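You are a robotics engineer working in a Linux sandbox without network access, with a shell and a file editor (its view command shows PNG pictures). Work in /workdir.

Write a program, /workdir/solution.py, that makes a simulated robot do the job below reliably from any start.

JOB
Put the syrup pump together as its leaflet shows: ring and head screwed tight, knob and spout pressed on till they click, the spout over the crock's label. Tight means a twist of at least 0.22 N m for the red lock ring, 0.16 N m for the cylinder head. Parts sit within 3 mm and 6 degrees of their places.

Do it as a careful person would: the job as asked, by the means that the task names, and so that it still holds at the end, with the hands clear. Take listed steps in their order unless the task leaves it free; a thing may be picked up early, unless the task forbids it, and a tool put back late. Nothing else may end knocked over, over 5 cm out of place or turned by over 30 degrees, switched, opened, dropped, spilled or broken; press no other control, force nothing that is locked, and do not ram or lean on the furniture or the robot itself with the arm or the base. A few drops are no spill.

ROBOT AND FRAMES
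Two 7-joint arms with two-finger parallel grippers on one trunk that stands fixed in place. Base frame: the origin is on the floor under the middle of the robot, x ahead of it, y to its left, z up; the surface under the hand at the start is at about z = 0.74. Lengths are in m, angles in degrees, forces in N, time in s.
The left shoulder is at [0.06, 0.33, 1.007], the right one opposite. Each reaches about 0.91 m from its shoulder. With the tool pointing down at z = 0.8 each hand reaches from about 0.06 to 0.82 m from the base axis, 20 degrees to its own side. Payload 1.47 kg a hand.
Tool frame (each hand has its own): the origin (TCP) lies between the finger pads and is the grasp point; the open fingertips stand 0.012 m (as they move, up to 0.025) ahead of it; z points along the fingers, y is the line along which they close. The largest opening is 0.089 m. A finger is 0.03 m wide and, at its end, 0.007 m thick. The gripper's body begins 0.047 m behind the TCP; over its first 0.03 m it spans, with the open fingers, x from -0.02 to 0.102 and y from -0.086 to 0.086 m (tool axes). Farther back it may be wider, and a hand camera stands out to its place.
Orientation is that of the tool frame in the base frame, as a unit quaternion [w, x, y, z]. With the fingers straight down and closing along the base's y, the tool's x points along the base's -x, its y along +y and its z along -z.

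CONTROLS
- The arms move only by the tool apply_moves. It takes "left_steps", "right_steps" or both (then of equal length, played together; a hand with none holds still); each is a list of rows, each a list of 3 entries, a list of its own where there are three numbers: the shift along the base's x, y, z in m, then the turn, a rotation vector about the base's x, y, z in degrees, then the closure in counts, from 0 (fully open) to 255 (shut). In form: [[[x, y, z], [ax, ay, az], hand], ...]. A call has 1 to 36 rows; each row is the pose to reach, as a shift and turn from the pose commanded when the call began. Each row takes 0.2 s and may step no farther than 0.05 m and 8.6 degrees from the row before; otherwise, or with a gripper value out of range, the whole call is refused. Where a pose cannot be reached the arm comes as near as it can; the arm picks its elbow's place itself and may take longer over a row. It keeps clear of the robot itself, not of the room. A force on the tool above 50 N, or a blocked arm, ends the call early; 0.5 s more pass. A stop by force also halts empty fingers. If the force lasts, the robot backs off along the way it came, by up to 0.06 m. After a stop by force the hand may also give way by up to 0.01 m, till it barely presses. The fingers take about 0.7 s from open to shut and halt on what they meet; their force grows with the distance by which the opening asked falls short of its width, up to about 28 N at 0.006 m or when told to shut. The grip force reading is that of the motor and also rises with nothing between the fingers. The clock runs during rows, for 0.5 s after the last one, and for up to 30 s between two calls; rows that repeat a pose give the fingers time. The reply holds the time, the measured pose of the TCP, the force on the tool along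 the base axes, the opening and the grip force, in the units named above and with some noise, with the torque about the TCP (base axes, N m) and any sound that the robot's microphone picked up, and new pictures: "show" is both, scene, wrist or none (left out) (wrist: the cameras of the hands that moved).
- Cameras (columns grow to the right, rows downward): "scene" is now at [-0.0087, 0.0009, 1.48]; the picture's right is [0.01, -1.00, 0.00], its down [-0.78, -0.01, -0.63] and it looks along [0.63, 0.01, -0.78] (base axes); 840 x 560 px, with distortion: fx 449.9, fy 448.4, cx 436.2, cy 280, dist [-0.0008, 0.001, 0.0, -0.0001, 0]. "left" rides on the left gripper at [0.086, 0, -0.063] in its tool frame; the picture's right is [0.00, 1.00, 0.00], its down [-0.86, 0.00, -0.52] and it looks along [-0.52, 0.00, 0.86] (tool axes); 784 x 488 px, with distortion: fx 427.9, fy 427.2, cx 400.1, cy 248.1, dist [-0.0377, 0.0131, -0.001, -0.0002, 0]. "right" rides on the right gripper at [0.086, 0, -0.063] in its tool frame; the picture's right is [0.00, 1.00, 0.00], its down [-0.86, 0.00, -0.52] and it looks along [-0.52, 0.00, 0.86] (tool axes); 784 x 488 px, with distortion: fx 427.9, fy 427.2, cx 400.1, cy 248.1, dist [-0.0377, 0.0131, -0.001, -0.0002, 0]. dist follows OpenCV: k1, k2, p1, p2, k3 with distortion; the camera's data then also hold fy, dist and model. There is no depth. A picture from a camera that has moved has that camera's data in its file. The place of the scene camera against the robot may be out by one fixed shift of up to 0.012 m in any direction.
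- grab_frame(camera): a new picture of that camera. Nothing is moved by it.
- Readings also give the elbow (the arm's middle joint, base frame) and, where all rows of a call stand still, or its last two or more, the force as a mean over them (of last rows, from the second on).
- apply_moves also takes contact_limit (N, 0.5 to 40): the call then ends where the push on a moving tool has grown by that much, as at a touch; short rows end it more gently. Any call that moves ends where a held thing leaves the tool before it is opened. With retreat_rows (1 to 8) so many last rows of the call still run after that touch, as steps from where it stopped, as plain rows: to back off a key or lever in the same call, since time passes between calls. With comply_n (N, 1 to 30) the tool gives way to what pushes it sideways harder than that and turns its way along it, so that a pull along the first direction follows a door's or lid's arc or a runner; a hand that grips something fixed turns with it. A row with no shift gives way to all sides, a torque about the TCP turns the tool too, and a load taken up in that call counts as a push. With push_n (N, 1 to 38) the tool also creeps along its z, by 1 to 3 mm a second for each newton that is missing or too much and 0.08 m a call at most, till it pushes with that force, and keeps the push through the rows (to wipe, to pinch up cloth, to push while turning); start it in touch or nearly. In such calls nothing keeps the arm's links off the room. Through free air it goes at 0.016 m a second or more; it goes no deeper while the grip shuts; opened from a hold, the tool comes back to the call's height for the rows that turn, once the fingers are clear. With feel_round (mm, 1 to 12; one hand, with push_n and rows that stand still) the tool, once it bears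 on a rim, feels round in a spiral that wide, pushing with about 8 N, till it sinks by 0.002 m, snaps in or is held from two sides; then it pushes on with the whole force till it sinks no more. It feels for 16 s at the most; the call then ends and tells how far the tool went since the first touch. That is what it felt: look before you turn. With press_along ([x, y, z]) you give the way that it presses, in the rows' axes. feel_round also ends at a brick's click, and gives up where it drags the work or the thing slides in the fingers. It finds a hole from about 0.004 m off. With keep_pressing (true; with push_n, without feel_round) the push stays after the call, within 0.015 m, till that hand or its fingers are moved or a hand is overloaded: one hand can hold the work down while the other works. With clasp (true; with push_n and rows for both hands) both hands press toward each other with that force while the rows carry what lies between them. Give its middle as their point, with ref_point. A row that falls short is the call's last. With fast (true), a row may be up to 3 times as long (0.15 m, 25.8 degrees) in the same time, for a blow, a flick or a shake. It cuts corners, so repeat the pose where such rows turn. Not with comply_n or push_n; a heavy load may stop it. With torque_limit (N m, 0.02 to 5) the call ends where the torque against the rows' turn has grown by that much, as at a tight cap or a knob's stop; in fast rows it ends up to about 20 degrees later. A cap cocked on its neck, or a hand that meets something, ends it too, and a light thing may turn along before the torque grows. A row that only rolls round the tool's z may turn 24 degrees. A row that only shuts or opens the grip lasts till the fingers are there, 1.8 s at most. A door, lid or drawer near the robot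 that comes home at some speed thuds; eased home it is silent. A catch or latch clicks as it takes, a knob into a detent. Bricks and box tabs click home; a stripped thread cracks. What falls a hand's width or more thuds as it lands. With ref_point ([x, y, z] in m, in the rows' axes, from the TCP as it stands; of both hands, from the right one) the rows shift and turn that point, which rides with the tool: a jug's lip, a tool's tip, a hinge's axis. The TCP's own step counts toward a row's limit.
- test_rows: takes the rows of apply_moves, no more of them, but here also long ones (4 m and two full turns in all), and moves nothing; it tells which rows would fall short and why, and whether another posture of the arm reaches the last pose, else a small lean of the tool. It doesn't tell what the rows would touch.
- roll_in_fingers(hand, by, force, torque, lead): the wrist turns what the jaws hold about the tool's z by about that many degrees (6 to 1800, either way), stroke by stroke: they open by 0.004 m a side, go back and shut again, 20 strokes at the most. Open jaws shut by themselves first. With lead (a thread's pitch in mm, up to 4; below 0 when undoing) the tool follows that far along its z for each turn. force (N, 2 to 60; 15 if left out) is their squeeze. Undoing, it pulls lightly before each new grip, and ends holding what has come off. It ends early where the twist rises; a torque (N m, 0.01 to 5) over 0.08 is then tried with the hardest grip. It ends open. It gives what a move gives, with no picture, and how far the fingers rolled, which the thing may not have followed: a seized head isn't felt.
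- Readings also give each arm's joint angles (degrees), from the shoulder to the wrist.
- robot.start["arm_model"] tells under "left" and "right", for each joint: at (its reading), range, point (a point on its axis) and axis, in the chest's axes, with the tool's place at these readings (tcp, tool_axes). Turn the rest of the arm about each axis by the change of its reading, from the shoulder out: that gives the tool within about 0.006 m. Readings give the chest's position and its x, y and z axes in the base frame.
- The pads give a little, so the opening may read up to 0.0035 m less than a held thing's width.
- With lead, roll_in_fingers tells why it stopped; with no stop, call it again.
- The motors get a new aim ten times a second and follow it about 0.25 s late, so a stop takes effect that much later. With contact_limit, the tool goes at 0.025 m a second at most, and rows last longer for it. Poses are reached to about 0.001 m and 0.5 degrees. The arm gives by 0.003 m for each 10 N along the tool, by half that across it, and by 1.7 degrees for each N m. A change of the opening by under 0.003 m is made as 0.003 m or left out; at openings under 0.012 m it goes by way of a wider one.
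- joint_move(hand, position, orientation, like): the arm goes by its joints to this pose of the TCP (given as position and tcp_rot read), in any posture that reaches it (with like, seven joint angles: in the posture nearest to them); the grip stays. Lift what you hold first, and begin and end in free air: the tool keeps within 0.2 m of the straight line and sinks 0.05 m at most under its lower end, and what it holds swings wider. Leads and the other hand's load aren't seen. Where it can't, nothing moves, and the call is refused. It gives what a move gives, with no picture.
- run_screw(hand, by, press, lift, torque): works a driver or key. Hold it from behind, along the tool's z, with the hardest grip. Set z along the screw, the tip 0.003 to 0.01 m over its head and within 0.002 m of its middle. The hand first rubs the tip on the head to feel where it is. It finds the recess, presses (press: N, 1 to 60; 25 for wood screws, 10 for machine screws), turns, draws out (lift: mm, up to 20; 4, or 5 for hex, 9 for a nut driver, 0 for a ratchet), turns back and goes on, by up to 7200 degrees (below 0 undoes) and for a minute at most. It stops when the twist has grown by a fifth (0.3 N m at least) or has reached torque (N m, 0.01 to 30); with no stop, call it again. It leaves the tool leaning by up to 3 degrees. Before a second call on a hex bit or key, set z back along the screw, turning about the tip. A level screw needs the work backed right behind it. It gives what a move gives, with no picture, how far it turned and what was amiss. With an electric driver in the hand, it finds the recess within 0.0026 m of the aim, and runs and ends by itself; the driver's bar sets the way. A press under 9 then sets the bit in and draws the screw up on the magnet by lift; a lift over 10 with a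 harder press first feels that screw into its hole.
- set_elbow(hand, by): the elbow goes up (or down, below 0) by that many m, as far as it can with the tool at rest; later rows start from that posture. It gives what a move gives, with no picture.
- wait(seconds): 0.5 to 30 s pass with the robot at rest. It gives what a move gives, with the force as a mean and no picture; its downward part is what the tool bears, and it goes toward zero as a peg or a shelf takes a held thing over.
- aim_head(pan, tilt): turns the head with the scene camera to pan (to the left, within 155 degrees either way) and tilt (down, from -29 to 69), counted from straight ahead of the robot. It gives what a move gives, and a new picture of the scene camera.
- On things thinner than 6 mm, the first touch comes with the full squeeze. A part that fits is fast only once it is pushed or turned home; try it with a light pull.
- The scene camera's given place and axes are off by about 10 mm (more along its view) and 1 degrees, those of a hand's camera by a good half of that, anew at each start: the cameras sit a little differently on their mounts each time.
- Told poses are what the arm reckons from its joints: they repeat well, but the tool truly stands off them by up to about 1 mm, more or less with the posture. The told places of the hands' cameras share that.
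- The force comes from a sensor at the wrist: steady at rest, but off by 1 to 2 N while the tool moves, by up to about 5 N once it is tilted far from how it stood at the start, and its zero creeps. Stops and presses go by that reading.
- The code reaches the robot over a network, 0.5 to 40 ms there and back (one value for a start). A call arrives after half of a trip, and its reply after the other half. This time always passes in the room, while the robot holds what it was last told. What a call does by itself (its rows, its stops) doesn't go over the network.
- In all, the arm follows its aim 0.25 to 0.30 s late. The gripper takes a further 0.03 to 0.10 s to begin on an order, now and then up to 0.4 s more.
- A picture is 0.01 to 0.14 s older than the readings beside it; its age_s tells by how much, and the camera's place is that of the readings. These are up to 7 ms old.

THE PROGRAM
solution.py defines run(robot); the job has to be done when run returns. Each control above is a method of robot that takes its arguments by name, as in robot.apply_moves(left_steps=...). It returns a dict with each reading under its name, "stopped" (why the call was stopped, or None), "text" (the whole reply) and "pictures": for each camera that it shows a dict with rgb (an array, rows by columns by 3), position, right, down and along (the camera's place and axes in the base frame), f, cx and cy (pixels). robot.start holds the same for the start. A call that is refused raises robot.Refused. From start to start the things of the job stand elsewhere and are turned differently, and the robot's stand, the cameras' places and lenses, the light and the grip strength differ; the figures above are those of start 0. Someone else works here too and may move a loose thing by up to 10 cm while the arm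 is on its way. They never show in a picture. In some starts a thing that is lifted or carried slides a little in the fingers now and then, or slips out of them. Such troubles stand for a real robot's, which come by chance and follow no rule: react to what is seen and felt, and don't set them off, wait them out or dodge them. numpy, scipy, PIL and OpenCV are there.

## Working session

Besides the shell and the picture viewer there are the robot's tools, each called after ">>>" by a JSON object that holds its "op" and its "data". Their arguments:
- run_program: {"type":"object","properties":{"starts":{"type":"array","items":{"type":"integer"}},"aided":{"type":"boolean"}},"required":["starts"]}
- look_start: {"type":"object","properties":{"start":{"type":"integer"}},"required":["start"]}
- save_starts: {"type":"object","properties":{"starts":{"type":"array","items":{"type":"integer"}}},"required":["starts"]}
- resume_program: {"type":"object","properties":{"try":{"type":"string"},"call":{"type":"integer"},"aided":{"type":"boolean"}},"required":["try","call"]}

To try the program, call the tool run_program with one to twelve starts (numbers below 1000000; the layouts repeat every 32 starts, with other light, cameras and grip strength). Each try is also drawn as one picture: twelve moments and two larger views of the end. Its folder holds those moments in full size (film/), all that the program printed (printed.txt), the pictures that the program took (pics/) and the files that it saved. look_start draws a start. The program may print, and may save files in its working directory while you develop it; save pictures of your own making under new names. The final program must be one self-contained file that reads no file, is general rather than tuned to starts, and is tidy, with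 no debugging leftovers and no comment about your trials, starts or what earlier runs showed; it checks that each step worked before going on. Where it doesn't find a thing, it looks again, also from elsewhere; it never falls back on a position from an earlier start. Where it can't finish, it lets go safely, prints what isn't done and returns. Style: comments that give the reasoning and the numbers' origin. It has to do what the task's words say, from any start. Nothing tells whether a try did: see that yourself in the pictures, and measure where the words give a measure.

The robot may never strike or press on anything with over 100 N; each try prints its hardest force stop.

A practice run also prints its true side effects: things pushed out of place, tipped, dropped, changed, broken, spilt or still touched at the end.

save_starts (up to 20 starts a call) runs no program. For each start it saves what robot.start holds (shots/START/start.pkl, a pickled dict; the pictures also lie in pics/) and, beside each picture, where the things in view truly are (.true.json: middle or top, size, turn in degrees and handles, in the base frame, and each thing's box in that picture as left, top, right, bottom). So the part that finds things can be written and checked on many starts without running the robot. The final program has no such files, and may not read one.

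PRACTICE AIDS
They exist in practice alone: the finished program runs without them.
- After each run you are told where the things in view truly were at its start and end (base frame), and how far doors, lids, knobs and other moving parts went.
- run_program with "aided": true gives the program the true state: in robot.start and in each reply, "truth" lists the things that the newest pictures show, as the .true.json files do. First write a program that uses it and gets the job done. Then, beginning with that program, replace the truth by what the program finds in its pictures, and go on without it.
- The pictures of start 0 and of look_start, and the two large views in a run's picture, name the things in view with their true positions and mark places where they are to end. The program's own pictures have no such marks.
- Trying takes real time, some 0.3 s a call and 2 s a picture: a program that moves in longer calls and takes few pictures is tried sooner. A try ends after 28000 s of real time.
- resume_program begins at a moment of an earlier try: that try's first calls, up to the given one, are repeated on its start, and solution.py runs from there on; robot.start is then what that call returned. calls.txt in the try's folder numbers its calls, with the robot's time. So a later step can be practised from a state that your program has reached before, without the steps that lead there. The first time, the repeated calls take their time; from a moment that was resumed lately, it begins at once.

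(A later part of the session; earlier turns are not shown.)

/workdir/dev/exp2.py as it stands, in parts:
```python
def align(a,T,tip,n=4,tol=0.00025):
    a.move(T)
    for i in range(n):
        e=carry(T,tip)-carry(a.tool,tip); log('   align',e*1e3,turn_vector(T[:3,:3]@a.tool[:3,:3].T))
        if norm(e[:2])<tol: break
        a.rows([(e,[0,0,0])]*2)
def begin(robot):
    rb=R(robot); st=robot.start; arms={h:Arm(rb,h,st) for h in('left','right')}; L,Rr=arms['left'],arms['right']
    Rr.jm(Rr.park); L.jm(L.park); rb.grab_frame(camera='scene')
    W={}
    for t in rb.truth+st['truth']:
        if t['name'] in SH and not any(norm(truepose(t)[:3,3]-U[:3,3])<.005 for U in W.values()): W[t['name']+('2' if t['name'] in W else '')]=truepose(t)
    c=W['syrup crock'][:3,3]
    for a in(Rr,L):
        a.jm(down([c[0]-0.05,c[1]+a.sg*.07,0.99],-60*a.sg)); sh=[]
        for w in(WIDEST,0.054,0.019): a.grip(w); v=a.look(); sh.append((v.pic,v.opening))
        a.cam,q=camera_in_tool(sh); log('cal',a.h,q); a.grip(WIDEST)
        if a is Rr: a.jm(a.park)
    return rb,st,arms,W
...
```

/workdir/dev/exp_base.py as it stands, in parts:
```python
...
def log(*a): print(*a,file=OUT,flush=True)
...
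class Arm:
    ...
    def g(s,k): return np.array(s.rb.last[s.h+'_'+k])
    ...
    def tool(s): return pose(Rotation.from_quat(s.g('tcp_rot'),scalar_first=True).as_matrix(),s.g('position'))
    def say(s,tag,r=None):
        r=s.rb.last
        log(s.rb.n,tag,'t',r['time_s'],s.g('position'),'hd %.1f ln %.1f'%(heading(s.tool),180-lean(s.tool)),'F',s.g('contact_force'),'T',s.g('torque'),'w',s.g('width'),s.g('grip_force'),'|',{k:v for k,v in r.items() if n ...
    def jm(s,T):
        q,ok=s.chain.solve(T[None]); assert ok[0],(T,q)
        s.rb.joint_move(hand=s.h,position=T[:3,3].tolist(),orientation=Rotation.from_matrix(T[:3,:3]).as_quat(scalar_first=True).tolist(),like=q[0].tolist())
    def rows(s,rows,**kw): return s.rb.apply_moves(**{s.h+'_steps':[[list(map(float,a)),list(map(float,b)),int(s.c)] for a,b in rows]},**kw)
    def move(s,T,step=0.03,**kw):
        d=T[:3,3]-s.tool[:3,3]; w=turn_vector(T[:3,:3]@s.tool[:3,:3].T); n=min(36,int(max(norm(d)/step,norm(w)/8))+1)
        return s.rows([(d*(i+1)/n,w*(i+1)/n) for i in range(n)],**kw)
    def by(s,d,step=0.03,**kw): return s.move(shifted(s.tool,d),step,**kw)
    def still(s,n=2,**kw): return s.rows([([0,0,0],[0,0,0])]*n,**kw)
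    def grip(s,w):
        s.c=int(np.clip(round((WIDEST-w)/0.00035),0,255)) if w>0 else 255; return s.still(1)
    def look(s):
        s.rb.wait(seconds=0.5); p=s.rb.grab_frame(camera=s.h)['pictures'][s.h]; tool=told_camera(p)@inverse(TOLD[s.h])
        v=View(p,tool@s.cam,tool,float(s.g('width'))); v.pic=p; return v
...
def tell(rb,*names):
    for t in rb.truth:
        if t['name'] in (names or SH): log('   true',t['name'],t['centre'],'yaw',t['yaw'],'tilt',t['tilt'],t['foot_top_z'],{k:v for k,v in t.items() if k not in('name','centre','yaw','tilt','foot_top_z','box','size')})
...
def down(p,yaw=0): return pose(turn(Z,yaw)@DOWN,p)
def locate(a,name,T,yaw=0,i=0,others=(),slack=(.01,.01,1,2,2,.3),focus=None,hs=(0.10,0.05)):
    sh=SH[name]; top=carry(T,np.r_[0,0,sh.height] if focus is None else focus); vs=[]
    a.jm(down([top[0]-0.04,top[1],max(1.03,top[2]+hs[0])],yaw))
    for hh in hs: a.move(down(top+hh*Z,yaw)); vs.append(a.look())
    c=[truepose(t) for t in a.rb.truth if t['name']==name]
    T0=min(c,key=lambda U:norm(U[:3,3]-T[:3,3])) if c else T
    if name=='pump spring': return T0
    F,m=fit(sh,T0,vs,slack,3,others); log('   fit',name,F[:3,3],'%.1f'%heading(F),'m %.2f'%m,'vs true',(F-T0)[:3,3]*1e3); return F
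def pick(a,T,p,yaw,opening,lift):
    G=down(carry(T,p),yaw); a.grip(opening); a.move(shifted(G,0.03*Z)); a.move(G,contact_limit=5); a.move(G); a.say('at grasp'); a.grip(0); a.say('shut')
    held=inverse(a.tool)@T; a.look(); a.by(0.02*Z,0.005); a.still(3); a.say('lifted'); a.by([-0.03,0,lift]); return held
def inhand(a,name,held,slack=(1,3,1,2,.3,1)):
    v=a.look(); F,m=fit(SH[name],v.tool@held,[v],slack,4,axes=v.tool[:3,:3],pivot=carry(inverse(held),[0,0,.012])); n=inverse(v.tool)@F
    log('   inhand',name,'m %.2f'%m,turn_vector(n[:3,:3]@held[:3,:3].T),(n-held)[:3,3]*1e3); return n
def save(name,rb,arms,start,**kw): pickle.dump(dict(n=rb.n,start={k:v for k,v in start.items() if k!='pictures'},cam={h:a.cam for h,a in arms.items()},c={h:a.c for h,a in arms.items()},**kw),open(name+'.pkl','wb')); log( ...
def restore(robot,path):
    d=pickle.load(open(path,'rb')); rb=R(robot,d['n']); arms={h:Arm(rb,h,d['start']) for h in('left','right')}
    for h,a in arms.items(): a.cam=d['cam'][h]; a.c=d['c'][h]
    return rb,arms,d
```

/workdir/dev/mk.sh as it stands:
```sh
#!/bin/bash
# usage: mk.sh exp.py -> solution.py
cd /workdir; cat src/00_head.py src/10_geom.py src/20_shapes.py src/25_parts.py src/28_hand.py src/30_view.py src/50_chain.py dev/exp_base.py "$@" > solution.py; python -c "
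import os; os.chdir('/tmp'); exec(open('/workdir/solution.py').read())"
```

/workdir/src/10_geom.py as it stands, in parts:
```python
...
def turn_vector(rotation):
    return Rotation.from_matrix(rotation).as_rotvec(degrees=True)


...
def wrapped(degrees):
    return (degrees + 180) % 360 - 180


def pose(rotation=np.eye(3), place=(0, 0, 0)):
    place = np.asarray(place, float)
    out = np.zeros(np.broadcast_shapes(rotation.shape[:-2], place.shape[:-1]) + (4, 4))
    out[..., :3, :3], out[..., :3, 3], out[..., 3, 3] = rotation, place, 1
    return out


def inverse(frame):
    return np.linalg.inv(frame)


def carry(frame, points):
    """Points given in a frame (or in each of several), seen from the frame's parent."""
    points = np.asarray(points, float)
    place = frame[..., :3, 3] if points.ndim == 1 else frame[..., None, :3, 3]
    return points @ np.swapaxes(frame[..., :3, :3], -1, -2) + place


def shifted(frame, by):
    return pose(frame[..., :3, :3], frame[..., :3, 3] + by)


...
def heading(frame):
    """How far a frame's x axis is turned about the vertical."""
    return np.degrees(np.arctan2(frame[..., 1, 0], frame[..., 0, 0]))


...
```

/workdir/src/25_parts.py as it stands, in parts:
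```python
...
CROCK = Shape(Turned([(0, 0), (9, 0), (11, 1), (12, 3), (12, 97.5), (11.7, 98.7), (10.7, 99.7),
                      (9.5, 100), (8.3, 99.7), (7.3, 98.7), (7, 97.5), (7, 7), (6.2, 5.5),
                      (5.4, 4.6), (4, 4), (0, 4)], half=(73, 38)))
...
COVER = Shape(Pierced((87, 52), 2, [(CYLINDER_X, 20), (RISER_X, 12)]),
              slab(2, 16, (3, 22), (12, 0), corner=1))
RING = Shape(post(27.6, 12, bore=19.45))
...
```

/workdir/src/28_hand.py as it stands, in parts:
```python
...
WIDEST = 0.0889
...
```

```bash
cd /workdir; cut -c1-250 runs/009_start9/log.txt
```

```text
cal right 0.7307692307692307
cal left 0.8546511627906976
[0, 0, 0] err [-0.1  0.1  0.1] [-0.02  0.11  0.15]
[0.3, 0, 0] err [-0.4  0.1  0.1] [-0.02  0.11  0.15]
[0.3, 0, 0] err [-0.7  0.1  0.1] [0.09 0.13 0.15]
[0.3, 0, 0] err [0.1 0.3 0.2] [0.09 0.13 0.15]
[0.3, 0, 0] err [-0.1  0.3  0.3] [-0.02  0.11  0.15]
[0.3, 0, 0] err [-0.5  0.3  0.3] [-0.02  0.11  0.15]
[-0.3, 0, 0] err [-0.2  0.3  0.3] [0.09 0.13 0.15]
[-0.3, 0, 0] err [0.2 0.3 0.3] [-0.02  0.11  0.15]
[-0.3, 0, 0] err [-0.6 -0.1  0.4] [-0.02  0.11  0.15]
[-0.3, 0, 0] err [-0.3  0.   0.3] [0.09 0.13 0.15]
[-0.3, 0, 0] err [0.  0.  0.3] [0.09 0.13 0.15]
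[0, 0.3, 0] err [ 0.  -0.3  0.3] [-0.02  0.11  0.15]
[0, 0.3, 0] err [ 0.  -0.6  0.3] [0.09 0.13 0.15]
[0, 0.3, 0] err [-0.2  0.2  0.4] [-0.02  0.11  0.15]
[0, 0.3, 0] err [-0.2 -0.2  0.4] [0.09 0.13 0.15]
[0, -0.3, 0] err [-0.2  0.1  0.4] [0.09 0.13 0.15]
[0, -0.3, 0] err [-0.2  0.4  0.4] [-0.02  0.11  0.15]
[0, -0.3, 0] err [-0.1 -0.5  0.2] [0.09 0.13 0.15]
[0, -0.3, 0] err [-0.1  0.   0.3] [0.09 0.13 0.15]
[0, 0, -10] err [ 0.2 -0.2  0.7] [-0.02  0.11  0.15]
[0, 0, -10] err [-0.2  0.   0.3] [0.09 0.13 0.15]
[0, 0, 0] err [-0.2  0.   0.4] [-0.02  0.11  0.15]
[0, 0, 10] err [-0.2 -0.2  0.7] [-0.02  0.11  0.15]
[0, 0, 10] err [-0.4  0.   0.6] [-0.02  0.11  0.15]
[0, 0, 0] err [-0.5  0.   0.3] [0.09 0.13 0.15]
[10, 0, 0] err [-0.2 -0.2  0.8] [-0.02  0.11  0.15]
[-10, 0, 0] err [-0.3 -0.3 -0.4] [ 0.09  0.13 -0.08]
[0, 10, 0] err [-0.4  0.1  0. ] [-0.02  0.11  0.15]
[0, -10, 0] err [ 0.  -0.3  0.7] [0.09 0.13 0.15]
[0, 0, -5] err [-0.2 -0.1  0.4] [0.09 0.13 0.15]
   fit syrup crock [0.5689 0.0726 0.7394] -173.7 m 0.65 vs true [-1.111  -0.4132 -0.6174]
   fit pump body [0.6015 0.2053 0.7396] -178.8 m 0.56 vs true [-0.4833 -1.666  -0.3755]
75 at grasp t 80.7 [0.6412 0.206  0.8612] hd -178.7 ln 0.5 F [-0.4  0.1  0.5] T [-0.01 -0.05 -0.01] w 0.0595 0.2 | {}
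76 shut t 82.4 [0.6415 0.2059 0.8613] hd -178.9 ln 0.6 F [-0.9 -0.3  0.2] T [ 0.09 -0.1   0.02] w 0.0381 27.9 | {}
80 lifted t 86.1 [0.6418 0.2059 0.881 ] hd -178.9 ln 0.5 F [-0.3 -0.1 -2.2] T [ 0.02 -0.15  0.  ] w 0.0381 27.6 | {}
   inhand pump body m 0.51 [ 0.1657 -1.8984  0.3302] [-3.8465 -0.4095  1.1091]
   align [-0.9101 -0.2309 -0.1622] [-0.0253  0.1958 -0.2206]
   align [ 0.1226 -0.3176 -0.1666] [-0.0188  0.0816 -0.22  ]
   align [ 0.3226 -0.2176  0.7334] [-0.0188  0.0816 -0.22  ]
   align [-0.3774  0.8824 -0.3666] [-0.0188  0.0816 -0.22  ]
90 end in t 97.3 [0.6128 0.0778 0.958 ] hd -173.2 ln 7.4 F [-0.4 -0.3 -2.3] T [ 0.06 -0.19 -0.01] w 0.0381 27.6 | {}
91 wall t 98.6 [0.6243 0.0785 0.9583] hd -173.7 ln 8.3 F [-3.2 -0.6 -1.2] T [0.08 0.11 0.03] w 0.0381 27.7 | {}
   true syrup crock [0.57, 0.073, 0.79] yaw -84.0 tilt 0 [0.74, 0.84] {}
   true pump body [0.579, 0.074, 0.906] yaw -84.0 tilt 6 [0.834, 0.979] {}
94 level t 102.0 [0.6121 0.0779 0.9551] hd -173.7 ln 0.9 F [-0.1 -0.3 -2.3] T [ 0.06 -0.12  0.  ] w 0.0381 27.6 | {}
   true syrup crock [0.571, 0.073, 0.79] yaw -84.0 tilt 0 [0.74, 0.84] {}
   true pump body [0.573, 0.074, 0.899] yaw -84.0 tilt 1 [0.833, 0.964] {}
   STOP 97 apply_moves stopped in row 19 (left hand): the force on the tool changed by as much as was asked; the commanded pose now lies on the row's line, as far along as the tool got
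97 body down t 107.6 [0.6106 0.0758 0.8674] hd -173.2 ln 1.2 F [-0.3 -0.1 -1.2] T [ 0.01 -0.02 -0.01] w 0.0381 28.2 | {}
[0.6088 0.077  0.8649]
   fit pump body [0.5702 0.0708 0.7459] -173.5 m 0.57 vs true [-0.7523 -1.2007 -0.1235]
   true syrup crock [0.571, 0.073, 0.79] yaw -84.0 tilt 0 [0.74, 0.84] {}
   true pump body [0.571, 0.072, 0.81] yaw -83.0 tilt 0 [0.746, 0.875] {}
SAVED s1 108
```

```bash
cd /workdir; python - <<'EOF'
s=open('dev/exp2.py').read()
open('dev/exp_base.py','a').write(s[s.index('def begin'):s.index('def run')]+'''def align(a,T,tip):
    a.move(shifted(T,0.004*Z))
    for dz in(0.002,0):
        e=carry(shifted(T,dz*Z),tip)-carry(a.tool,tip); e[:2]*=0.6; a.rows([(e,[0,0,0])])
    log('   align',(carry(T,tip)-carry(a.tool,tip))*1e3,turn_vector(T[:3,:3]@a.tool[:3,:3].T))
def extra(r): return ' / '.join(l for l in r['text'].split('\\n') if not l.startswith(('left_','right_','time_s','chest','head pan','left joints','right joints')))
''')
EOF
cat > dev/exp3.py <<'EOF'
def run(robot):
    rb,arms,d=restore(robot,'/workdir/runs/009_start9/s1.pkl'); W=d['W']; st=d['start']; a=arms['left']; B=W['pump body']; C=W['syrup crock']
    for k in range(3):
        a.grip(WIDEST); V=locate(a,'crock cover',W['crock cover'],-90,hs=(.2,.14)); hv=wrapped(heading(V)-180)
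        held=pick(a,V,[.012,0,.028],hv-90,0.03,0.2); a.say('up')
        if a.g('width')>0.003: break
    held=inhand(a,'crock cover',held)
    G=shifted(B,0.094*Z); T=G@inverse(held)
    a.move(shifted(T,0.08*Z)); align(a,shifted(T,0.039*Z),held[:3,3]); a.look(); tell(rb,'crock cover','pump body')
    a.move(shifted(T,-0.004*Z),0.002,contact_limit=4); a.say('cover down'); log(T[:3,3]); a.look(); tell(rb,'crock cover','pump body')
    if a.tool[2,3]>T[2,3]+0.01: return
    a.grip(0.03); a.by(0.1*Z); a.grip(WIDEST); save('s2',rb,arms,st,W=W)
    P=locate(a,'red lock ring',W['red lock ring'],-30,hs=(.14,.07))
    a.by(0.2*Z)
    B=W['pump body']=locate(a,'pump body',B,-30,others=[(CROCK,C),(COVER,G)],slack=(.1,.1,1,2,2,2),focus=[-.04,0,.1286]); tell(rb,'pump body','syrup crock','crock cover')
    a.by(0.1*Z); a.move(down(P[:3,3]+.2*Z,-30))
    held=pick(a,P,[0,0,.024],-30,0.075,0.2); held=inhand(a,'red lock ring',held)
    top=carry(B,[-.04,0,.1286]); T=down(top,-30); T=shifted(T,top-carry(T,held[:3,3]))
    a.move(shifted(T,0.05*Z)); align(a,shifted(T,0.004*Z),held[:3,3]); a.look(); tell(rb,'red lock ring')
    a.still(); save('s3',rb,arms,st,W=W)
    a.move(shifted(T,-0.04*Z),0.002,contact_limit=4); a.say('ring down'); log(T[:3,3]); a.look(); tell(rb,'red lock ring','pump body','syrup crock')
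    a.still(); save('s4',rb,arms,st,W=W)
    for i in range(4):
        r=rb.roll_in_fingers(hand='left',by=360,force=25,torque=0.3,lead=3); a.say('roll'); log(extra(r)); a.look(); tell(rb,'red lock ring','pump body','syrup crock','crock cover')
        if r['stopped']: break
EOF
dev/mk.sh dev/exp3.py
```

```text
(no output)
```

>>> {"op": "resume_program", "data": {"try": "runs/009_start9", "call": 108, "aided": true}}

```text
start 9: the program crashed; ended at 161 s after 32 calls; force stops 0; side effects: none; picture: runs/010_start9/film.png
truly, at the start (base frame, m): syrup crock middle [0.57, 0.073, 0.79], turned -84.0 degrees; pump body middle [0.602, 0.207, 0.804], turned -89.0 degrees; crock cover middle [0.66, 0.352, 0.748], turned -92.0 degrees; large valve ball middle [0.682, -0.098, 0.757], turned -150.0 degrees; small valve ball middle [0.718, -0.122, 0.754], turned -36.0 degrees; pump spring middle [0.71, 0.099, 0.775], turned -177.0 degrees; plunger middle [0.61, -0.119, 0.795], turned -107.0 degrees; portion collar middle [0.432, -0.213, 0.746], turned -39.0 degrees; portion collar middle [0.442, -0.006, 0.746], turned -160.0 degrees; red lock ring middle [0.423, 0.191, 0.746], turned 9.0 degrees; cylinder head middle [0.411, 0.108, 0.748], turned 5.0 degrees; pump knob middle [0.505, -0.16, 0.761], turned 38.0 degrees; pump spout middle [0.592, -0.191, 0.775], turned -92.0 degrees; crumb pan middle [0.45, -0.4, 0.749], turned -90.0 degrees; black roller middle [0.625, -0.305, 0.765], turned -90.0 degrees; drying board middle [0.617, -0.127, 0.754], turned -92.0 degrees
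truly, at the end (base frame, m): syrup crock middle [0.571, 0.073, 0.79], turned -84.0 degrees; pump body middle [0.569, 0.071, 0.81], turned -83.0 degrees; crock cover middle [0.57, 0.071, 0.848], turned -84.0 degrees; large valve ball middle [0.682, -0.098, 0.757], turned -150.0 degrees; small valve ball middle [0.718, -0.122, 0.754], turned -36.0 degrees; pump spring middle [0.71, 0.099, 0.775], turned -177.0 degrees; plunger middle [0.61, -0.119, 0.795], turned -107.0 degrees; portion collar middle [0.432, -0.213, 0.746], turned -39.0 degrees; portion collar middle [0.442, -0.006, 0.746], turned -160.0 degrees; red lock ring middle [0.423, 0.191, 0.746], turned 9.0 degrees; cylinder head middle [0.411, 0.108, 0.748], turned 5.0 degrees; pump knob middle [0.505, -0.16, 0.761], turned 38.0 degrees; pump spout middle [0.592, -0.191, 0.775], turned -92.0 degrees; drying board middle [0.617, -0.127, 0.754], turned -92.0 degrees; brass thumb nut middle [0.43, -0.542, 0.748], turned -90.0 degrees; syrup pump leaflet middle [0.889, -0.035, 0.873], turned -85.0 degrees
Traceback (most recent call last):
  File "solution.py", line 732, in run
    P=locate(a,'red lock ring',W['red lock ring'],-30,hs=(.14,.07))
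  File "solution.py", line 684, in locate
    a.jm(down([top[0]-0.04,top[1],max(1.03,top[2]+hs[0])],yaw))
    ~~~~^^^^^^^^^^^^^^^^^^^^^^^^^^^^^^^^^^^^^^^^^^^^^^^^^^^^^^^
  File "solution.py", line 659, in jm
    q,ok=s.chain.solve(T[None]); assert ok[0],(T,q)
                                        ~~^^^
AssertionError: (array([[-0.866,  0.5  ,  0.   ,  0.383],
       [ 0.5  ,  0.866,  0.   ,  0.191],
       [ 0.   ,  0.   , -1.   ,  1.03 ],
       [ 0.   ,  0.   ,  0.   ,  1.   ]]), array([[ 23.2907, -24.7608,   0.0007, 130.4973,  -0.0057,  74.2697, 173.2937]]))
```

```bash
cd /workdir; cut -c1-300 $(ls -d runs/* | tail -1)/log.txt
```

```text
   fit crock cover [0.6593 0.3508 0.7399] 177.4 m 0.77 vs true [-0.7358 -1.2284 -0.1449]
120 at grasp t 134.8 [0.6473 0.3517 0.7679] hd 87.3 ln 0.4 F [ 0.1 -0.1  0.7] T [0.02 0.01 0.  ] w 0.0303 0.1 | {}
121 shut t 136.7 [0.6475 0.3517 0.7682] hd 87.3 ln 0.4 F [-0.5  0.   3. ] T [-0.15  0.04  0.01] w 0.0082 28.4 | {}
125 lifted t 140.4 [0.647  0.351  0.7866] hd 87.3 ln 0.4 F [-0.1 -0.2 -0.5] T [ 0.03 -0.03  0.  ] w 0.0082 27.6 | {}
126 up t 142.4 [0.6169 0.3512 0.9864] hd 87.3 ln 0.4 F [ 0.  -0.1 -0.4] T [ 0.02 -0.01  0.  ] w 0.0082 28.5 | {}
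   inhand crock cover m 0.72 [-0.1386  0.1476 -0.0272] [ 0.0746  0.1654 -0.3937]
   align [ 0.0344 -0.0341  0.428 ] [-0.1465  0.2203 -0.0754]
   true pump body [0.571, 0.072, 0.81] yaw -83.0 tilt 0 [0.746, 0.875] {}
   true crock cover [0.571, 0.072, 0.886] yaw -83.0 tilt 0 [0.878, 0.895] {}
   STOP 135 apply_moves stopped in row 22 (left hand): the force on the tool changed by as much as was asked; the commanded pose now lies on the row's line, as far along as the tool got
135 cover down t 156.1 [0.5586 0.0692 0.8683] hd 96.3 ln 0.2 F [ 0.1 -0.2  0.5] T [ 0.02 -0.06 -0.02] w 0.0082 27.7 | {}
[0.5584 0.0699 0.8679]
   true pump body [0.571, 0.072, 0.81] yaw -83.0 tilt 0 [0.746, 0.875] {}
   true crock cover [0.572, 0.071, 0.848] yaw -83.0 tilt 0 [0.84, 0.856] {}
SAVED s2 140
```

```bash
cd /workdir; tail -2 runs/010_start9/calls.txt; python - <<'EOF'
s=open('dev/exp3.py').read()
s=s[:s.index("    for k in range(3)")].replace('009_start9/s1','010_start9/s2')+"    G=shifted(B,0.094*Z)\n"+s[s.index("    P=locate(a,'red lock"):].replace('-30','-70')
open('dev/exp4.py','w').write(s)
EOF
dev/mk.sh dev/exp4.py
```

```text
139 159.4 s apply_moves
140 160.5 s apply_moves
```

>>> {"op": "resume_program", "data": {"try": "runs/010_start9", "call": 140, "aided": true}}

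```text
start 9: the program ran to its end; ended at 300 s after 52 calls; force stops 0; side effects: none; picture: runs/011_start9/film.png
truly, at the start (base frame, m): syrup crock middle [0.57, 0.073, 0.79], turned -84.0 degrees; pump body middle [0.602, 0.207, 0.804], turned -89.0 degrees; crock cover middle [0.66, 0.352, 0.748], turned -92.0 degrees; large valve ball middle [0.682, -0.098, 0.757], turned -150.0 degrees; small valve ball middle [0.718, -0.122, 0.754], turned -36.0 degrees; pump spring middle [0.71, 0.099, 0.775], turned -177.0 degrees; plunger middle [0.61, -0.119, 0.795], turned -107.0 degrees; portion collar middle [0.432, -0.213, 0.746], turned -39.0 degrees; portion collar middle [0.442, -0.006, 0.746], turned -160.0 degrees; red lock ring middle [0.423, 0.191, 0.746], turned 9.0 degrees; cylinder head middle [0.411, 0.108, 0.748], turned 5.0 degrees; pump knob middle [0.505, -0.16, 0.761], turned 38.0 degrees; pump spout middle [0.592, -0.191, 0.775], turned -92.0 degrees; crumb pan middle [0.45, -0.4, 0.749], turned -90.0 degrees; black roller middle [0.625, -0.305, 0.765], turned -90.0 degrees; drying board middle [0.617, -0.127, 0.754], turned -92.0 degrees
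truly, at the end (base frame, m): syrup crock middle [0.57, 0.078, 0.79], turned -92.0 degrees; pump body middle [0.569, 0.077, 0.81], turned -90.0 degrees; crock cover middle [0.569, 0.076, 0.848], turned -91.0 degrees; large valve ball middle [0.682, -0.098, 0.757], turned -150.0 degrees; small valve ball middle [0.718, -0.122, 0.754], turned -36.0 degrees; pump spring middle [0.71, 0.099, 0.775], turned -177.0 degrees; plunger middle [0.61, -0.119, 0.795], turned -107.0 degrees; portion collar middle [0.432, -0.213, 0.746], turned -39.0 degrees; portion collar middle [0.442, -0.006, 0.746], turned -160.0 degrees; red lock ring middle [0.609, 0.077, 0.849], turned -4.0 degrees; cylinder head middle [0.411, 0.108, 0.748], turned 5.0 degrees; pump knob middle [0.505, -0.16, 0.761], turned 38.0 degrees; pump spout middle [0.592, -0.191, 0.775], turned -92.0 degrees; drying board middle [0.617, -0.127, 0.754], turned -92.0 degrees; syrup pump leaflet middle [0.889, -0.035, 0.873], turned -85.0 degrees; brass thumb nut middle [0.43, -0.542, 0.748], turned -90.0 degrees
```

```bash
cd /workdir; cut -c1-400 $(ls -d runs/* | tail -1)/log.txt
```

```text
   fit red lock ring [0.4224 0.19   0.7398] -81.0 m 0.64 vs true [-0.6014 -1.0361 -0.2269]
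   fit pump body [0.5678 0.0704 0.7464] -173.5 m 0.29 vs true [-1.2253 -0.5772  0.3934]
   true syrup crock [0.571, 0.073, 0.79] yaw -84.0 tilt 0 [0.74, 0.84] {}
   true pump body [0.569, 0.071, 0.81] yaw -83.0 tilt 0 [0.746, 0.875] {}
   true crock cover [0.57, 0.071, 0.848] yaw -84.0 tilt 0 [0.84, 0.856] {}
161 at grasp t 185.3 [0.4222 0.1903 0.7637] hd 109.7 ln 0.3 F [ 0.1 -0.2  0.4] T [ 0.03  0.01 -0.01] w 0.0748 0.1 | {}
162 shut t 187.0 [0.4223 0.1897 0.7637] hd 109.7 ln 0.3 F [-0.1 -0.1  0.4] T [ 0.   -0.03  0.  ] w 0.0551 28.2 | {}
166 lifted t 190.8 [0.4223 0.1897 0.7836] hd 109.7 ln 0.3 F [ 0.  -0.1  0.3] T [ 0.01  0.   -0.01] w 0.0551 27.0 | {}
   inhand red lock ring m 0.57 [ 0.0957  0.0425 -0.0011] [ 0.0833 -0.0644  0.3956]
   align [ 0.1696  0.4657 -0.2641] [ 0.122  -0.2253 -0.3633]
   true red lock ring [0.608, 0.076, 0.886] yaw 10.0 tilt 1 [0.879, 0.892] {}
SAVED s3 176
   STOP 177 apply_moves stopped in row 17 (left hand): the force on the tool changed by as much as was asked; the commanded pose now lies on the row's line, as far along as the tool got
177 ring down t 204.5 [0.6079 0.0745 0.8731] hd 110.0 ln 0.3 F [-0.6  0.1  0.5] T [ 0.1  -0.19 -0.01] w 0.0547 27.9 | {}
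[0.6076 0.0747 0.8993]
   true syrup crock [0.57, 0.073, 0.79] yaw -84.0 tilt 0 [0.74, 0.84] {}
   true pump body [0.569, 0.072, 0.811] yaw -84.0 tilt 0 [0.746, 0.875] {}
   true red lock ring [0.609, 0.076, 0.855] yaw 10.0 tilt 0 [0.849, 0.861] {}
SAVED s4 180
181 roll t 225.7 [0.6073 0.0748 0.8716] hd -70.1 ln 0.4 F [-0.1 -0.1  0.3] T [ 0.02 -0.02 -0.01] w 0.0694 0.1 | {'fingers rolled': 360.0, 'strokes': 3}
fingers rolled: 360.0 / strokes: 3
   true syrup crock [0.57, 0.073, 0.79] yaw -84.0 tilt 0 [0.74, 0.84] {}
   true pump body [0.569, 0.073, 0.81] yaw -85.0 tilt 0 [0.746, 0.875] {}
   true crock cover [0.569, 0.072, 0.848] yaw -85.0 tilt 0 [0.84, 0.856] {}
   true red lock ring [0.609, 0.076, 0.853] yaw 10.0 tilt 0 [0.847, 0.859] {}
184 roll t 255.8 [0.6073 0.0755 0.8699] hd -70.0 ln 0.8 F [0.  0.1 0.3] T [-0.02 -0.02 -0.01] w 0.0694 0.0 | {'fingers rolled': 360.0, 'strokes': 4}
fingers rolled: 360.0 / strokes: 4
   true syrup crock [0.57, 0.073, 0.79] yaw -84.0 tilt 0 [0.74, 0.84] {}
   true pump body [0.569, 0.073, 0.81] yaw -85.0 tilt 0 [0.746, 0.875] {}
   true crock cover [0.569, 0.072, 0.848] yaw -85.0 tilt 0 [0.84, 0.856] {}
   true red lock ring [0.609, 0.076, 0.851] yaw 10.0 tilt 0 [0.845, 0.857] {}
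187 roll t 285.8 [0.6076 0.0742 0.8695] hd -70.4 ln 1.3 F [0.1 0.2 0.3] T [-0.04  0.    0.  ] w 0.0694 0.1 | {'fingers rolled': 360.0, 'strokes': 4}
fingers rolled: 360.0 / strokes: 4
   true syrup crock [0.57, 0.073, 0.79] yaw -84.0 tilt 0 [0.74, 0.84] {}
   true pump body [0.569, 0.073, 0.81] yaw -85.0 tilt 0 [0.746, 0.875] {}
   true crock cover [0.569, 0.072, 0.848] yaw -86.0 tilt 0 [0.84, 0.856] {}
   true red lock ring [0.609, 0.076, 0.849] yaw 8.0 tilt 0 [0.843, 0.855] {}
   STOP 190 roll_in_fingers the twist at the wrist rose to the torque asked for
190 roll t 298.8 [0.6074 0.0726 0.8696] hd -81.9 ln 1.8 F [0.1 0.3 0.1] T [-0.05  0.   -0.01] w 0.0694 0.1 | {'fingers rolled': 1.0, 'strokes': 2}
fingers rolled: 1.0 / strokes: 2 / stopped: the twist at the wrist rose to the torque asked for
   true syrup crock [0.57, 0.078, 0.79] yaw -92.0 tilt 0 [0.74, 0.84] {}
   true pump body [0.569, 0.077, 0.81] yaw -90.0 tilt 0 [0.746, 0.875] {}
   true crock cover [0.569, 0.076, 0.848] yaw -91.0 tilt 0 [0.84, 0.856] {}
   true red lock ring [0.609, 0.077, 0.849] yaw -4.0 tilt 0 [0.843, 0.855] {}
```

```bash
cd /workdir; cat > dev/exp5.py <<'EOF'
def run(robot):
    rb,arms,d=restore(robot,'/workdir/runs/011_start9/s4.pkl'); rb.n=186; W=d['W']; st=d['start']; a=arms['left']
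    r=rb.roll_in_fingers(hand='left',by=330,force=25,lead=2); a.say('roll'); a.c=56
    a.rows([([0,0,0],[0,0,20*k]) for k in range(1,5)])
    a.grip(0); a.still(3); a.say('grip')
    a.still(5,push_n=20,keep_pressing=True); a.say('push')
    for i in range(36):
        r=a.rows([([0,0,0],[0,0,-3])]*3,push_n=20 if i<26 else 36,keep_pressing=True); a.say('turn')
        if i%6==5: rb.grab_frame(camera='left'); tell(rb,'red lock ring','pump body')
EOF
dev/mk.sh dev/exp5.py
```

```text
(no output)
```

>>> {"op": "resume_program", "data": {"try": "runs/011_start9", "call": 186, "aided": true}}

```text
start 9: the program ran to its end; ended at 333 s after 47 calls; force stops 0; side effects: sp lid is still touched; sp ring is still touched; picture: runs/012_start9/film.png
truly, at the start (base frame, m): syrup crock middle [0.57, 0.073, 0.79], turned -84.0 degrees; pump body middle [0.602, 0.207, 0.804], turned -89.0 degrees; crock cover middle [0.66, 0.352, 0.748], turned -92.0 degrees; large valve ball middle [0.682, -0.098, 0.757], turned -150.0 degrees; small valve ball middle [0.718, -0.122, 0.754], turned -36.0 degrees; pump spring middle [0.71, 0.099, 0.775], turned -177.0 degrees; plunger middle [0.61, -0.119, 0.795], turned -107.0 degrees; portion collar middle [0.432, -0.213, 0.746], turned -39.0 degrees; portion collar middle [0.442, -0.006, 0.746], turned -160.0 degrees; red lock ring middle [0.423, 0.191, 0.746], turned 9.0 degrees; cylinder head middle [0.411, 0.108, 0.748], turned 5.0 degrees; pump knob middle [0.505, -0.16, 0.761], turned 38.0 degrees; pump spout middle [0.592, -0.191, 0.775], turned -92.0 degrees; crumb pan middle [0.45, -0.4, 0.749], turned -90.0 degrees; black roller middle [0.625, -0.305, 0.765], turned -90.0 degrees; drying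 board middle [0.617, -0.127, 0.754], turned -92.0 degrees
truly, at the end (base frame, m): syrup crock middle [0.581, 0.101, 0.79], turned -123.0 degrees; pump body middle [0.581, 0.101, 0.81], turned -125.0 degrees; crock cover middle [0.58, 0.101, 0.848], turned -126.0 degrees; large valve ball middle [0.682, -0.098, 0.757], turned -150.0 degrees; small valve ball middle [0.718, -0.122, 0.754], turned -36.0 degrees; pump spring middle [0.71, 0.099, 0.775], turned -177.0 degrees; plunger middle [0.61, -0.119, 0.795], turned -107.0 degrees; portion collar middle [0.432, -0.213, 0.746], turned -39.0 degrees; portion collar middle [0.442, -0.006, 0.746], turned -160.0 degrees; red lock ring middle [0.614, 0.078, 0.849], turned -39.0 degrees; cylinder head middle [0.411, 0.108, 0.748], turned 5.0 degrees; pump knob middle [0.505, -0.16, 0.761], turned 38.0 degrees; pump spout middle [0.592, -0.191, 0.775], turned -92.0 degrees; drying board middle [0.617, -0.127, 0.754], turned -92.0 degrees; syrup pump leaflet middle [0.889, -0.035, 0.873], turned -85.0 degrees; brass thumb nut middle [0.43, -0.542, 0.748], turned -90.0 degrees
```

```bash
cd /workdir; cut -c1-200 $(ls -d runs/* | tail -1)/log.txt | sed 's/ t [0-9.]* / /; s/  */ /g'
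```

```text
187 roll [0.608 0.0754 0.8691] hd -40.2 ln 1.3 F [-0.2 0.1 0.2] T [-0.01 -0.04 0. ] w 0.0694 0.0 | {'fingers rolled': 330.0, 'strokes': 4}
190 grip [0.6083 0.0759 0.8692] hd 40.1 ln 1.6 F [0. 0. 0.3] T [-0.01 -0.03 0. ] w 0.0561 27.8 | {}
191 push [0.6091 0.0754 0.8689] hd 40.0 ln 1.0 F [-8. 3.5 20.1] T [ 0.12 0.17 -0.01] w 0.0561 27.6 | {}
192 turn [0.6093 0.0755 0.8687] hd 37.1 ln 1.1 F [-8. 3.7 20.1] T [0.08 0.14 0.02] w 0.0561 28.1 | {}
193 turn [0.6093 0.0755 0.8682] hd 33.9 ln 0.9 F [-8. 3.7 19.7] T [0.1 0.15 0.01] w 0.0561 28.0 | {}
194 turn [0.6094 0.0756 0.868 ] hd 30.9 ln 0.8 F [-5.9 3.8 19.4] T [0.11 0.17 0.03] w 0.0561 28.1 | {}
195 turn [0.6097 0.0755 0.8675] hd 28.0 ln 1.1 F [-6.8 4.3 20.6] T [0.06 0.11 0.03] w 0.0561 28.0 | {}
196 turn [0.6097 0.0755 0.8673] hd 25.1 ln 0.7 F [-6.5 3.6 19.4] T [0.08 0.1 0.03] w 0.0561 27.5 | {}
197 turn [0.6099 0.0752 0.8666] hd 22.0 ln 1.1 F [-6.5 3.6 20.3] T [0.02 0.12 0.02] w 0.0561 28.0 | {}
 true pump body [0.57, 0.073, 0.81] yaw -85.0 tilt 0 [0.746, 0.875] {}
 true red lock ring [0.61, 0.076, 0.849] yaw 20.0 tilt 0 [0.843, 0.855] {}
199 turn [0.61 0.0752 0.8663] hd 19.2 ln 1.1 F [-5.9 3.6 19.3] T [0.06 0.1 0.03] w 0.0561 28.1 | {}
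200 turn [0.6104 0.0754 0.8652] hd 16.1 ln 0.9 F [-4.5 4. 19.1] T [-0.05 0.08 0.02] w 0.0561 27.3 | {}
201 turn [0.6104 0.0754 0.8651] hd 12.9 ln 0.9 F [-4.7 3.5 19.2] T [-0.06 0.04 0.04] w 0.0561 28.7 | {}
202 turn [0.6106 0.0754 0.8651] hd 10.3 ln 0.9 F [-5.7 3.8 20.2] T [-0.07 0. 0.15] w 0.0561 27.3 | {}
203 turn [0.6109 0.0754 0.8649] hd 7.5 ln 0.5 F [-5.3 4. 20.4] T [-0.18 -0.02 0.39] w 0.0561 27.5 | {}
204 turn [0.6114 0.0753 0.8651] hd 5.0 ln 0.4 F [-4.6 3.9 19.9] T [-0.4 0.01 0.51] w 0.0561 27.9 | {}
 true pump body [0.571, 0.073, 0.811] yaw -85.0 tilt 0 [0.746, 0.875] {}
 true red lock ring [0.611, 0.076, 0.849] yaw 5.0 tilt 0 [0.843, 0.855] {}
206 turn [0.6124 0.0757 0.865 ] hd 2.3 ln 0.1 F [-2.3 2.9 19.3] T [-0.34 0.03 0.64] w 0.0561 27.6 | {}
207 turn [0.6133 0.0753 0.8652] hd -0.8 ln 0.2 F [ 0.1 2.3 19.2] T [-0.24 -0.01 0.72] w 0.0561 27.8 | {}
208 turn [0.6133 0.0751 0.8652] hd -3.3 ln 0.3 F [-0.3 1.9 20.6] T [-0.41 -0.01 0.88] w 0.0561 28.0 | {}
209 turn [0.6134 0.075 0.8651] hd -6.0 ln 0.3 F [ 0.3 1.6 20.5] T [-0.28 0.01 0.93] w 0.0561 27.5 | {}
210 turn [0.6141 0.0746 0.8649] hd -9.3 ln 0.3 F [ 0.4 1.8 20.3] T [-0.47 0.06 0.95] w 0.0558 27.8 | {}
211 turn [0.6145 0.0744 0.8649] hd -12.5 ln 0.4 F [ 0.9 2. 20. ] T [-0.48 0.06 0.74] w 0.0558 27.8 | {}
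 true pump body [0.572, 0.08, 0.81] yaw -95.0 tilt 0 [0.746, 0.875] {}
 true red lock ring [0.612, 0.076, 0.849] yaw -8.0 tilt 0 [0.843, 0.855] {}
213 turn [0.6137 0.0741 0.8649] hd -15.2 ln 0.3 F [ 1.4 0.4 19.7] T [-0.46 0.09 0.91] w 0.0558 27.2 | {}
214 turn [0.6138 0.0743 0.8649] hd -18.4 ln 0.4 F [ 1.9 0.7 19.9] T [-0.55 0.21 0.87] w 0.0558 27.5 | {}
215 turn [0.6139 0.0746 0.8649] hd -21.5 ln 0.4 F [ 1.9 1.1 20.1] T [-0.54 0.25 0.81] w 0.0558 27.6 | {}
216 turn [0.6139 0.0732 0.865 ] hd -24.6 ln 0.4 F [ 1.4 0.5 20.2] T [-0.52 0.28 0.73] w 0.0558 27.7 | {}
217 turn [0.6135 0.0737 0.865 ] hd -27.3 ln 0.4 F [-0.4 0.4 20.9] T [-0.46 0.23 0.94] w 0.0558 27.3 | {}
218 turn [0.6138 0.0742 0.8651] hd -30.5 ln 0.4 F [ 3. 0. 18.6] T [-0.51 0.28 0.88] w 0.0558 27.6 | {}
 true pump body [0.575, 0.092, 0.81] yaw -112.0 tilt 0 [0.746, 0.875] {}
 true red lock ring [0.612, 0.077, 0.849] yaw -25.0 tilt 0 [0.843, 0.855] {}
220 turn [0.6134 0.0735 0.8649] hd -33.6 ln 0.3 F [ 2.1 0.3 20. ] T [-0.51 0.3 0.86] w 0.0558 26.9 | {}
221 turn [0.6132 0.0735 0.8649] hd -36.8 ln 0.3 F [ 0.9 -0.3 20.2] T [-0.51 0.34 0.69] w 0.0558 27.7 | {}
222 turn [0.6149 0.0733 0.8648] hd -39.8 ln 0.6 F [-2.6 2.9 34.8] T [-0.42 0.66 0.7 ] w 0.0558 28.2 | {}
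223 turn [0.6158 0.0723 0.8648] hd -42.7 ln 0.8 F [-1.4 1.5 35.4] T [-0.37 0.67 0.68] w 0.0551 27.0 | {}
224 turn [0.6163 0.0715 0.8648] hd -45.2 ln 0.7 F [-0.5 0.4 36.1] T [-0.52 0.71 0.93] w 0.0547 26.3 | {}
225 turn [0.6169 0.0713 0.865 ] hd -48.2 ln 0.8 F [ 1.2 -0.6 35.7] T [-0.47 0.79 1.11] w 0.0551 26.7 | {}
 true pump body [0.58, 0.098, 0.81] yaw -122.0 tilt 0 [0.746, 0.875] {}
 true red lock ring [0.614, 0.077, 0.849] yaw -36.0 tilt 0 [0.843, 0.855] {}
227 turn [0.6172 0.0713 0.865 ] hd -51.2 ln 0.8 F [ 2. -0.8 35.6] T [-0.48 0.8 1.06] w 0.0551 26.7 | {}
228 turn [0.6178 0.0703 0.865 ] hd -54.1 ln 1.0 F [ 4.7 -2.9 34.6] T [-0.43 0.82 1.08] w 0.0558 27.6 | {}
229 turn [0.618 0.0687 0.8649] hd -57.6 ln 1.1 F [ 5.9 -4.2 35. ] T [-0.43 0.94 0.91] w 0.0561 28.3 | {}
230 turn [0.618 0.0673 0.865 ] hd -60.5 ln 1.5 F [ 7.7 -5.9 35.7] T [-0.43 1.04 0.9 ] w 0.0561 28.1 | {}
231 turn [0.6181 0.0658 0.865 ] hd -63.8 ln 1.6 F [ 9.1 -8.3 35.4] T [-0.44 1.1 0.88] w 0.0561 27.6 | {}
232 turn [0.6178 0.0641 0.8654] hd -67.1 ln 1.6 F [ 8.4 -10. 36.2] T [-0.38 1.08 0.72] w 0.0558 27.2 | {}
 true pump body [0.581, 0.101, 0.81] yaw -125.0 tilt 0 [0.746, 0.875] {}
 true red lock ring [0.614, 0.078, 0.849] yaw -39.0 tilt 0 [0.843, 0.855] {}
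```

```bash
cd /workdir
python - <<'EOF'
s=open('dev/exp_base.py').read()
s=s.replace("a.jm(down([top[0]-0.04,top[1],max(1.03,top[2]+hs[0])],yaw))","a.jm(down([min(top[0]-0.04,0.6),top[1],max(1.06,top[2]+hs[0])],yaw))")
s+='''
def high(a): a.by([-0.05,0,1.06-a.tool[2,3]])
def pump(a,W,yaw):
    B=W['pump body']; B=W['pump body']=locate(a,'pump body',B,yaw,others=[(CROCK,shifted(B,-.006*Z)),(COVER,shifted(B,.094*Z)),(RING,B@pose(place=[-.04,0,.097]))],slack=(.1,.1,1,2,2,1),focus=[-.04,0,.1286],hs=W.get('hs',(.1,.05))); high(a); return B
def fetch(a,W,name,yaw,z,opening,target,key=None,gap=.004,w=0):
    a.grip(WIDEST); P=locate(a,name,W[key or name],yaw,hs=(.14,.07))
    G=down(carry(P,[0,0,z]),yaw); a.grip(opening); a.move(shifted(G,0.03*Z)); a.move(G,0.01); a.grip(w); a.say('shut '+name)
    held=inverse(a.tool)@P; a.by(0.08*Z); a.by([-.03,0,target[2]+z+.03-a.tool[2,3]]); a.say('up')
    if name!='pump spring': held=inhand(a,name,held)
    T=down(target,yaw); T=shifted(T,target-carry(T,held[:3,3])); a.move(shifted(T,0.03*Z)); align(a,shifted(T,gap*Z),held[:3,3]); a.look(); tell(a.rb,name,'pump body'); return T
'''
open('dev/exp_base.py','w').write(s)
EOF
cat > dev/exp6.py <<'EOF'
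def run(robot):
    rb,arms,d=restore(robot,'/workdir/runs/011_start9/s4.pkl'); rb.n=192; W=d['W']; st=d['start']; a=arms['left']; a.c=56
    a.by(.15*Z); a.grip(WIDEST); a.jm(a.park); a=arms['right']
    B=pump(a,W,0); cyl=carry(B,[-.04,0,.1286]); ris=carry(B,[.05,0,.1286])
    T=fetch(a,W,'small valve ball',-30,.027,.03,ris,gap=.001); a.grip(.025); a.say('let go'); log(extra(rb.last)); high(a); a.look(); tell(rb,'small valve ball')
    T=fetch(a,W,'large valve ball',-30,.027,.035,cyl,gap=.001); a.grip(.035); a.say('let go'); log(extra(rb.last)); high(a); a.look(); tell(rb,'large valve ball')
    a.jm(a.park); a=arms['left']; save('s5',rb,arms,st,W=W)
    T=fetch(a,W,'pump spring',-70,.075,.05,cyl); a.move(shifted(T,-.047*Z),.003,contact_limit=3); a.say('spring in'); a.grip(.05); log(extra(rb.last)); high(a); a.look(); tell(rb,'pump spring')
    a.jm(a.park); a=arms['right']; save('s6',rb,arms,st,W=W)
    T=fetch(a,W,'plunger',0,.095,.04,cyl); a.move(shifted(T,-.066*Z),.003,contact_limit=3); a.say('plunger in'); log(T[:3,3]); a.grip(.04); a.by(.05*Z); high(a); a.look(); tell(rb,'plunger','pump spring')
    a.still(); save('s7',rb,arms,st,W=W)
EOF
dev/mk.sh dev/exp6.py
```

```text
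(no output)
```

>>> {"op": "resume_program", "data": {"try": "runs/011_start9", "call": 192, "aided": true}}

```text
start 9: the program ran to its end; ended at 446 s after 119 calls; force stops 0; side effects: none; picture: runs/013_start9/film.png
truly, at the start (base frame, m): syrup crock middle [0.57, 0.073, 0.79], turned -84.0 degrees; pump body middle [0.602, 0.207, 0.804], turned -89.0 degrees; crock cover middle [0.66, 0.352, 0.748], turned -92.0 degrees; large valve ball middle [0.682, -0.098, 0.757], turned -150.0 degrees; small valve ball middle [0.718, -0.122, 0.754], turned -36.0 degrees; pump spring middle [0.71, 0.099, 0.775], turned -177.0 degrees; plunger middle [0.61, -0.119, 0.795], turned -107.0 degrees; portion collar middle [0.432, -0.213, 0.746], turned -39.0 degrees; portion collar middle [0.442, -0.006, 0.746], turned -160.0 degrees; red lock ring middle [0.423, 0.191, 0.746], turned 9.0 degrees; cylinder head middle [0.411, 0.108, 0.748], turned 5.0 degrees; pump knob middle [0.505, -0.16, 0.761], turned 38.0 degrees; pump spout middle [0.592, -0.191, 0.775], turned -92.0 degrees; crumb pan middle [0.45, -0.4, 0.749], turned -90.0 degrees; black roller middle [0.625, -0.305, 0.765], turned -90.0 degrees; drying board middle [0.617, -0.127, 0.754], turned -92.0 degrees
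truly, at the end (base frame, m): syrup crock middle [0.573, 0.086, 0.79], turned -101.0 degrees; pump body middle [0.571, 0.086, 0.81], turned -101.0 degrees; crock cover middle [0.571, 0.086, 0.848], turned -102.0 degrees; large valve ball middle [0.682, -0.099, 0.757], turned -149.0 degrees; small valve ball middle [0.521, 0.096, 0.859], turned -25.0 degrees; pump spring middle [0.642, 0.435, 0.76], turned -35.0 degrees; plunger middle [0.61, 0.078, 0.919], turned -104.0 degrees; portion collar middle [0.432, -0.213, 0.746], turned -39.0 degrees; portion collar middle [0.442, -0.006, 0.746], turned -160.0 degrees; red lock ring middle [0.61, 0.078, 0.849], turned -16.0 degrees; cylinder head middle [0.411, 0.108, 0.748], turned 5.0 degrees; pump knob middle [0.505, -0.16, 0.761], turned 38.0 degrees; pump spout middle [0.591, -0.191, 0.775], turned -92.0 degrees; drying board middle [0.617, -0.127, 0.754], turned -92.0 degrees; syrup pump leaflet middle [0.889, -0.035, 0.873], turned -85.0 degrees; black thumb nut middle [0.565, 0.712, 0.822], turned -90.0 degrees
```

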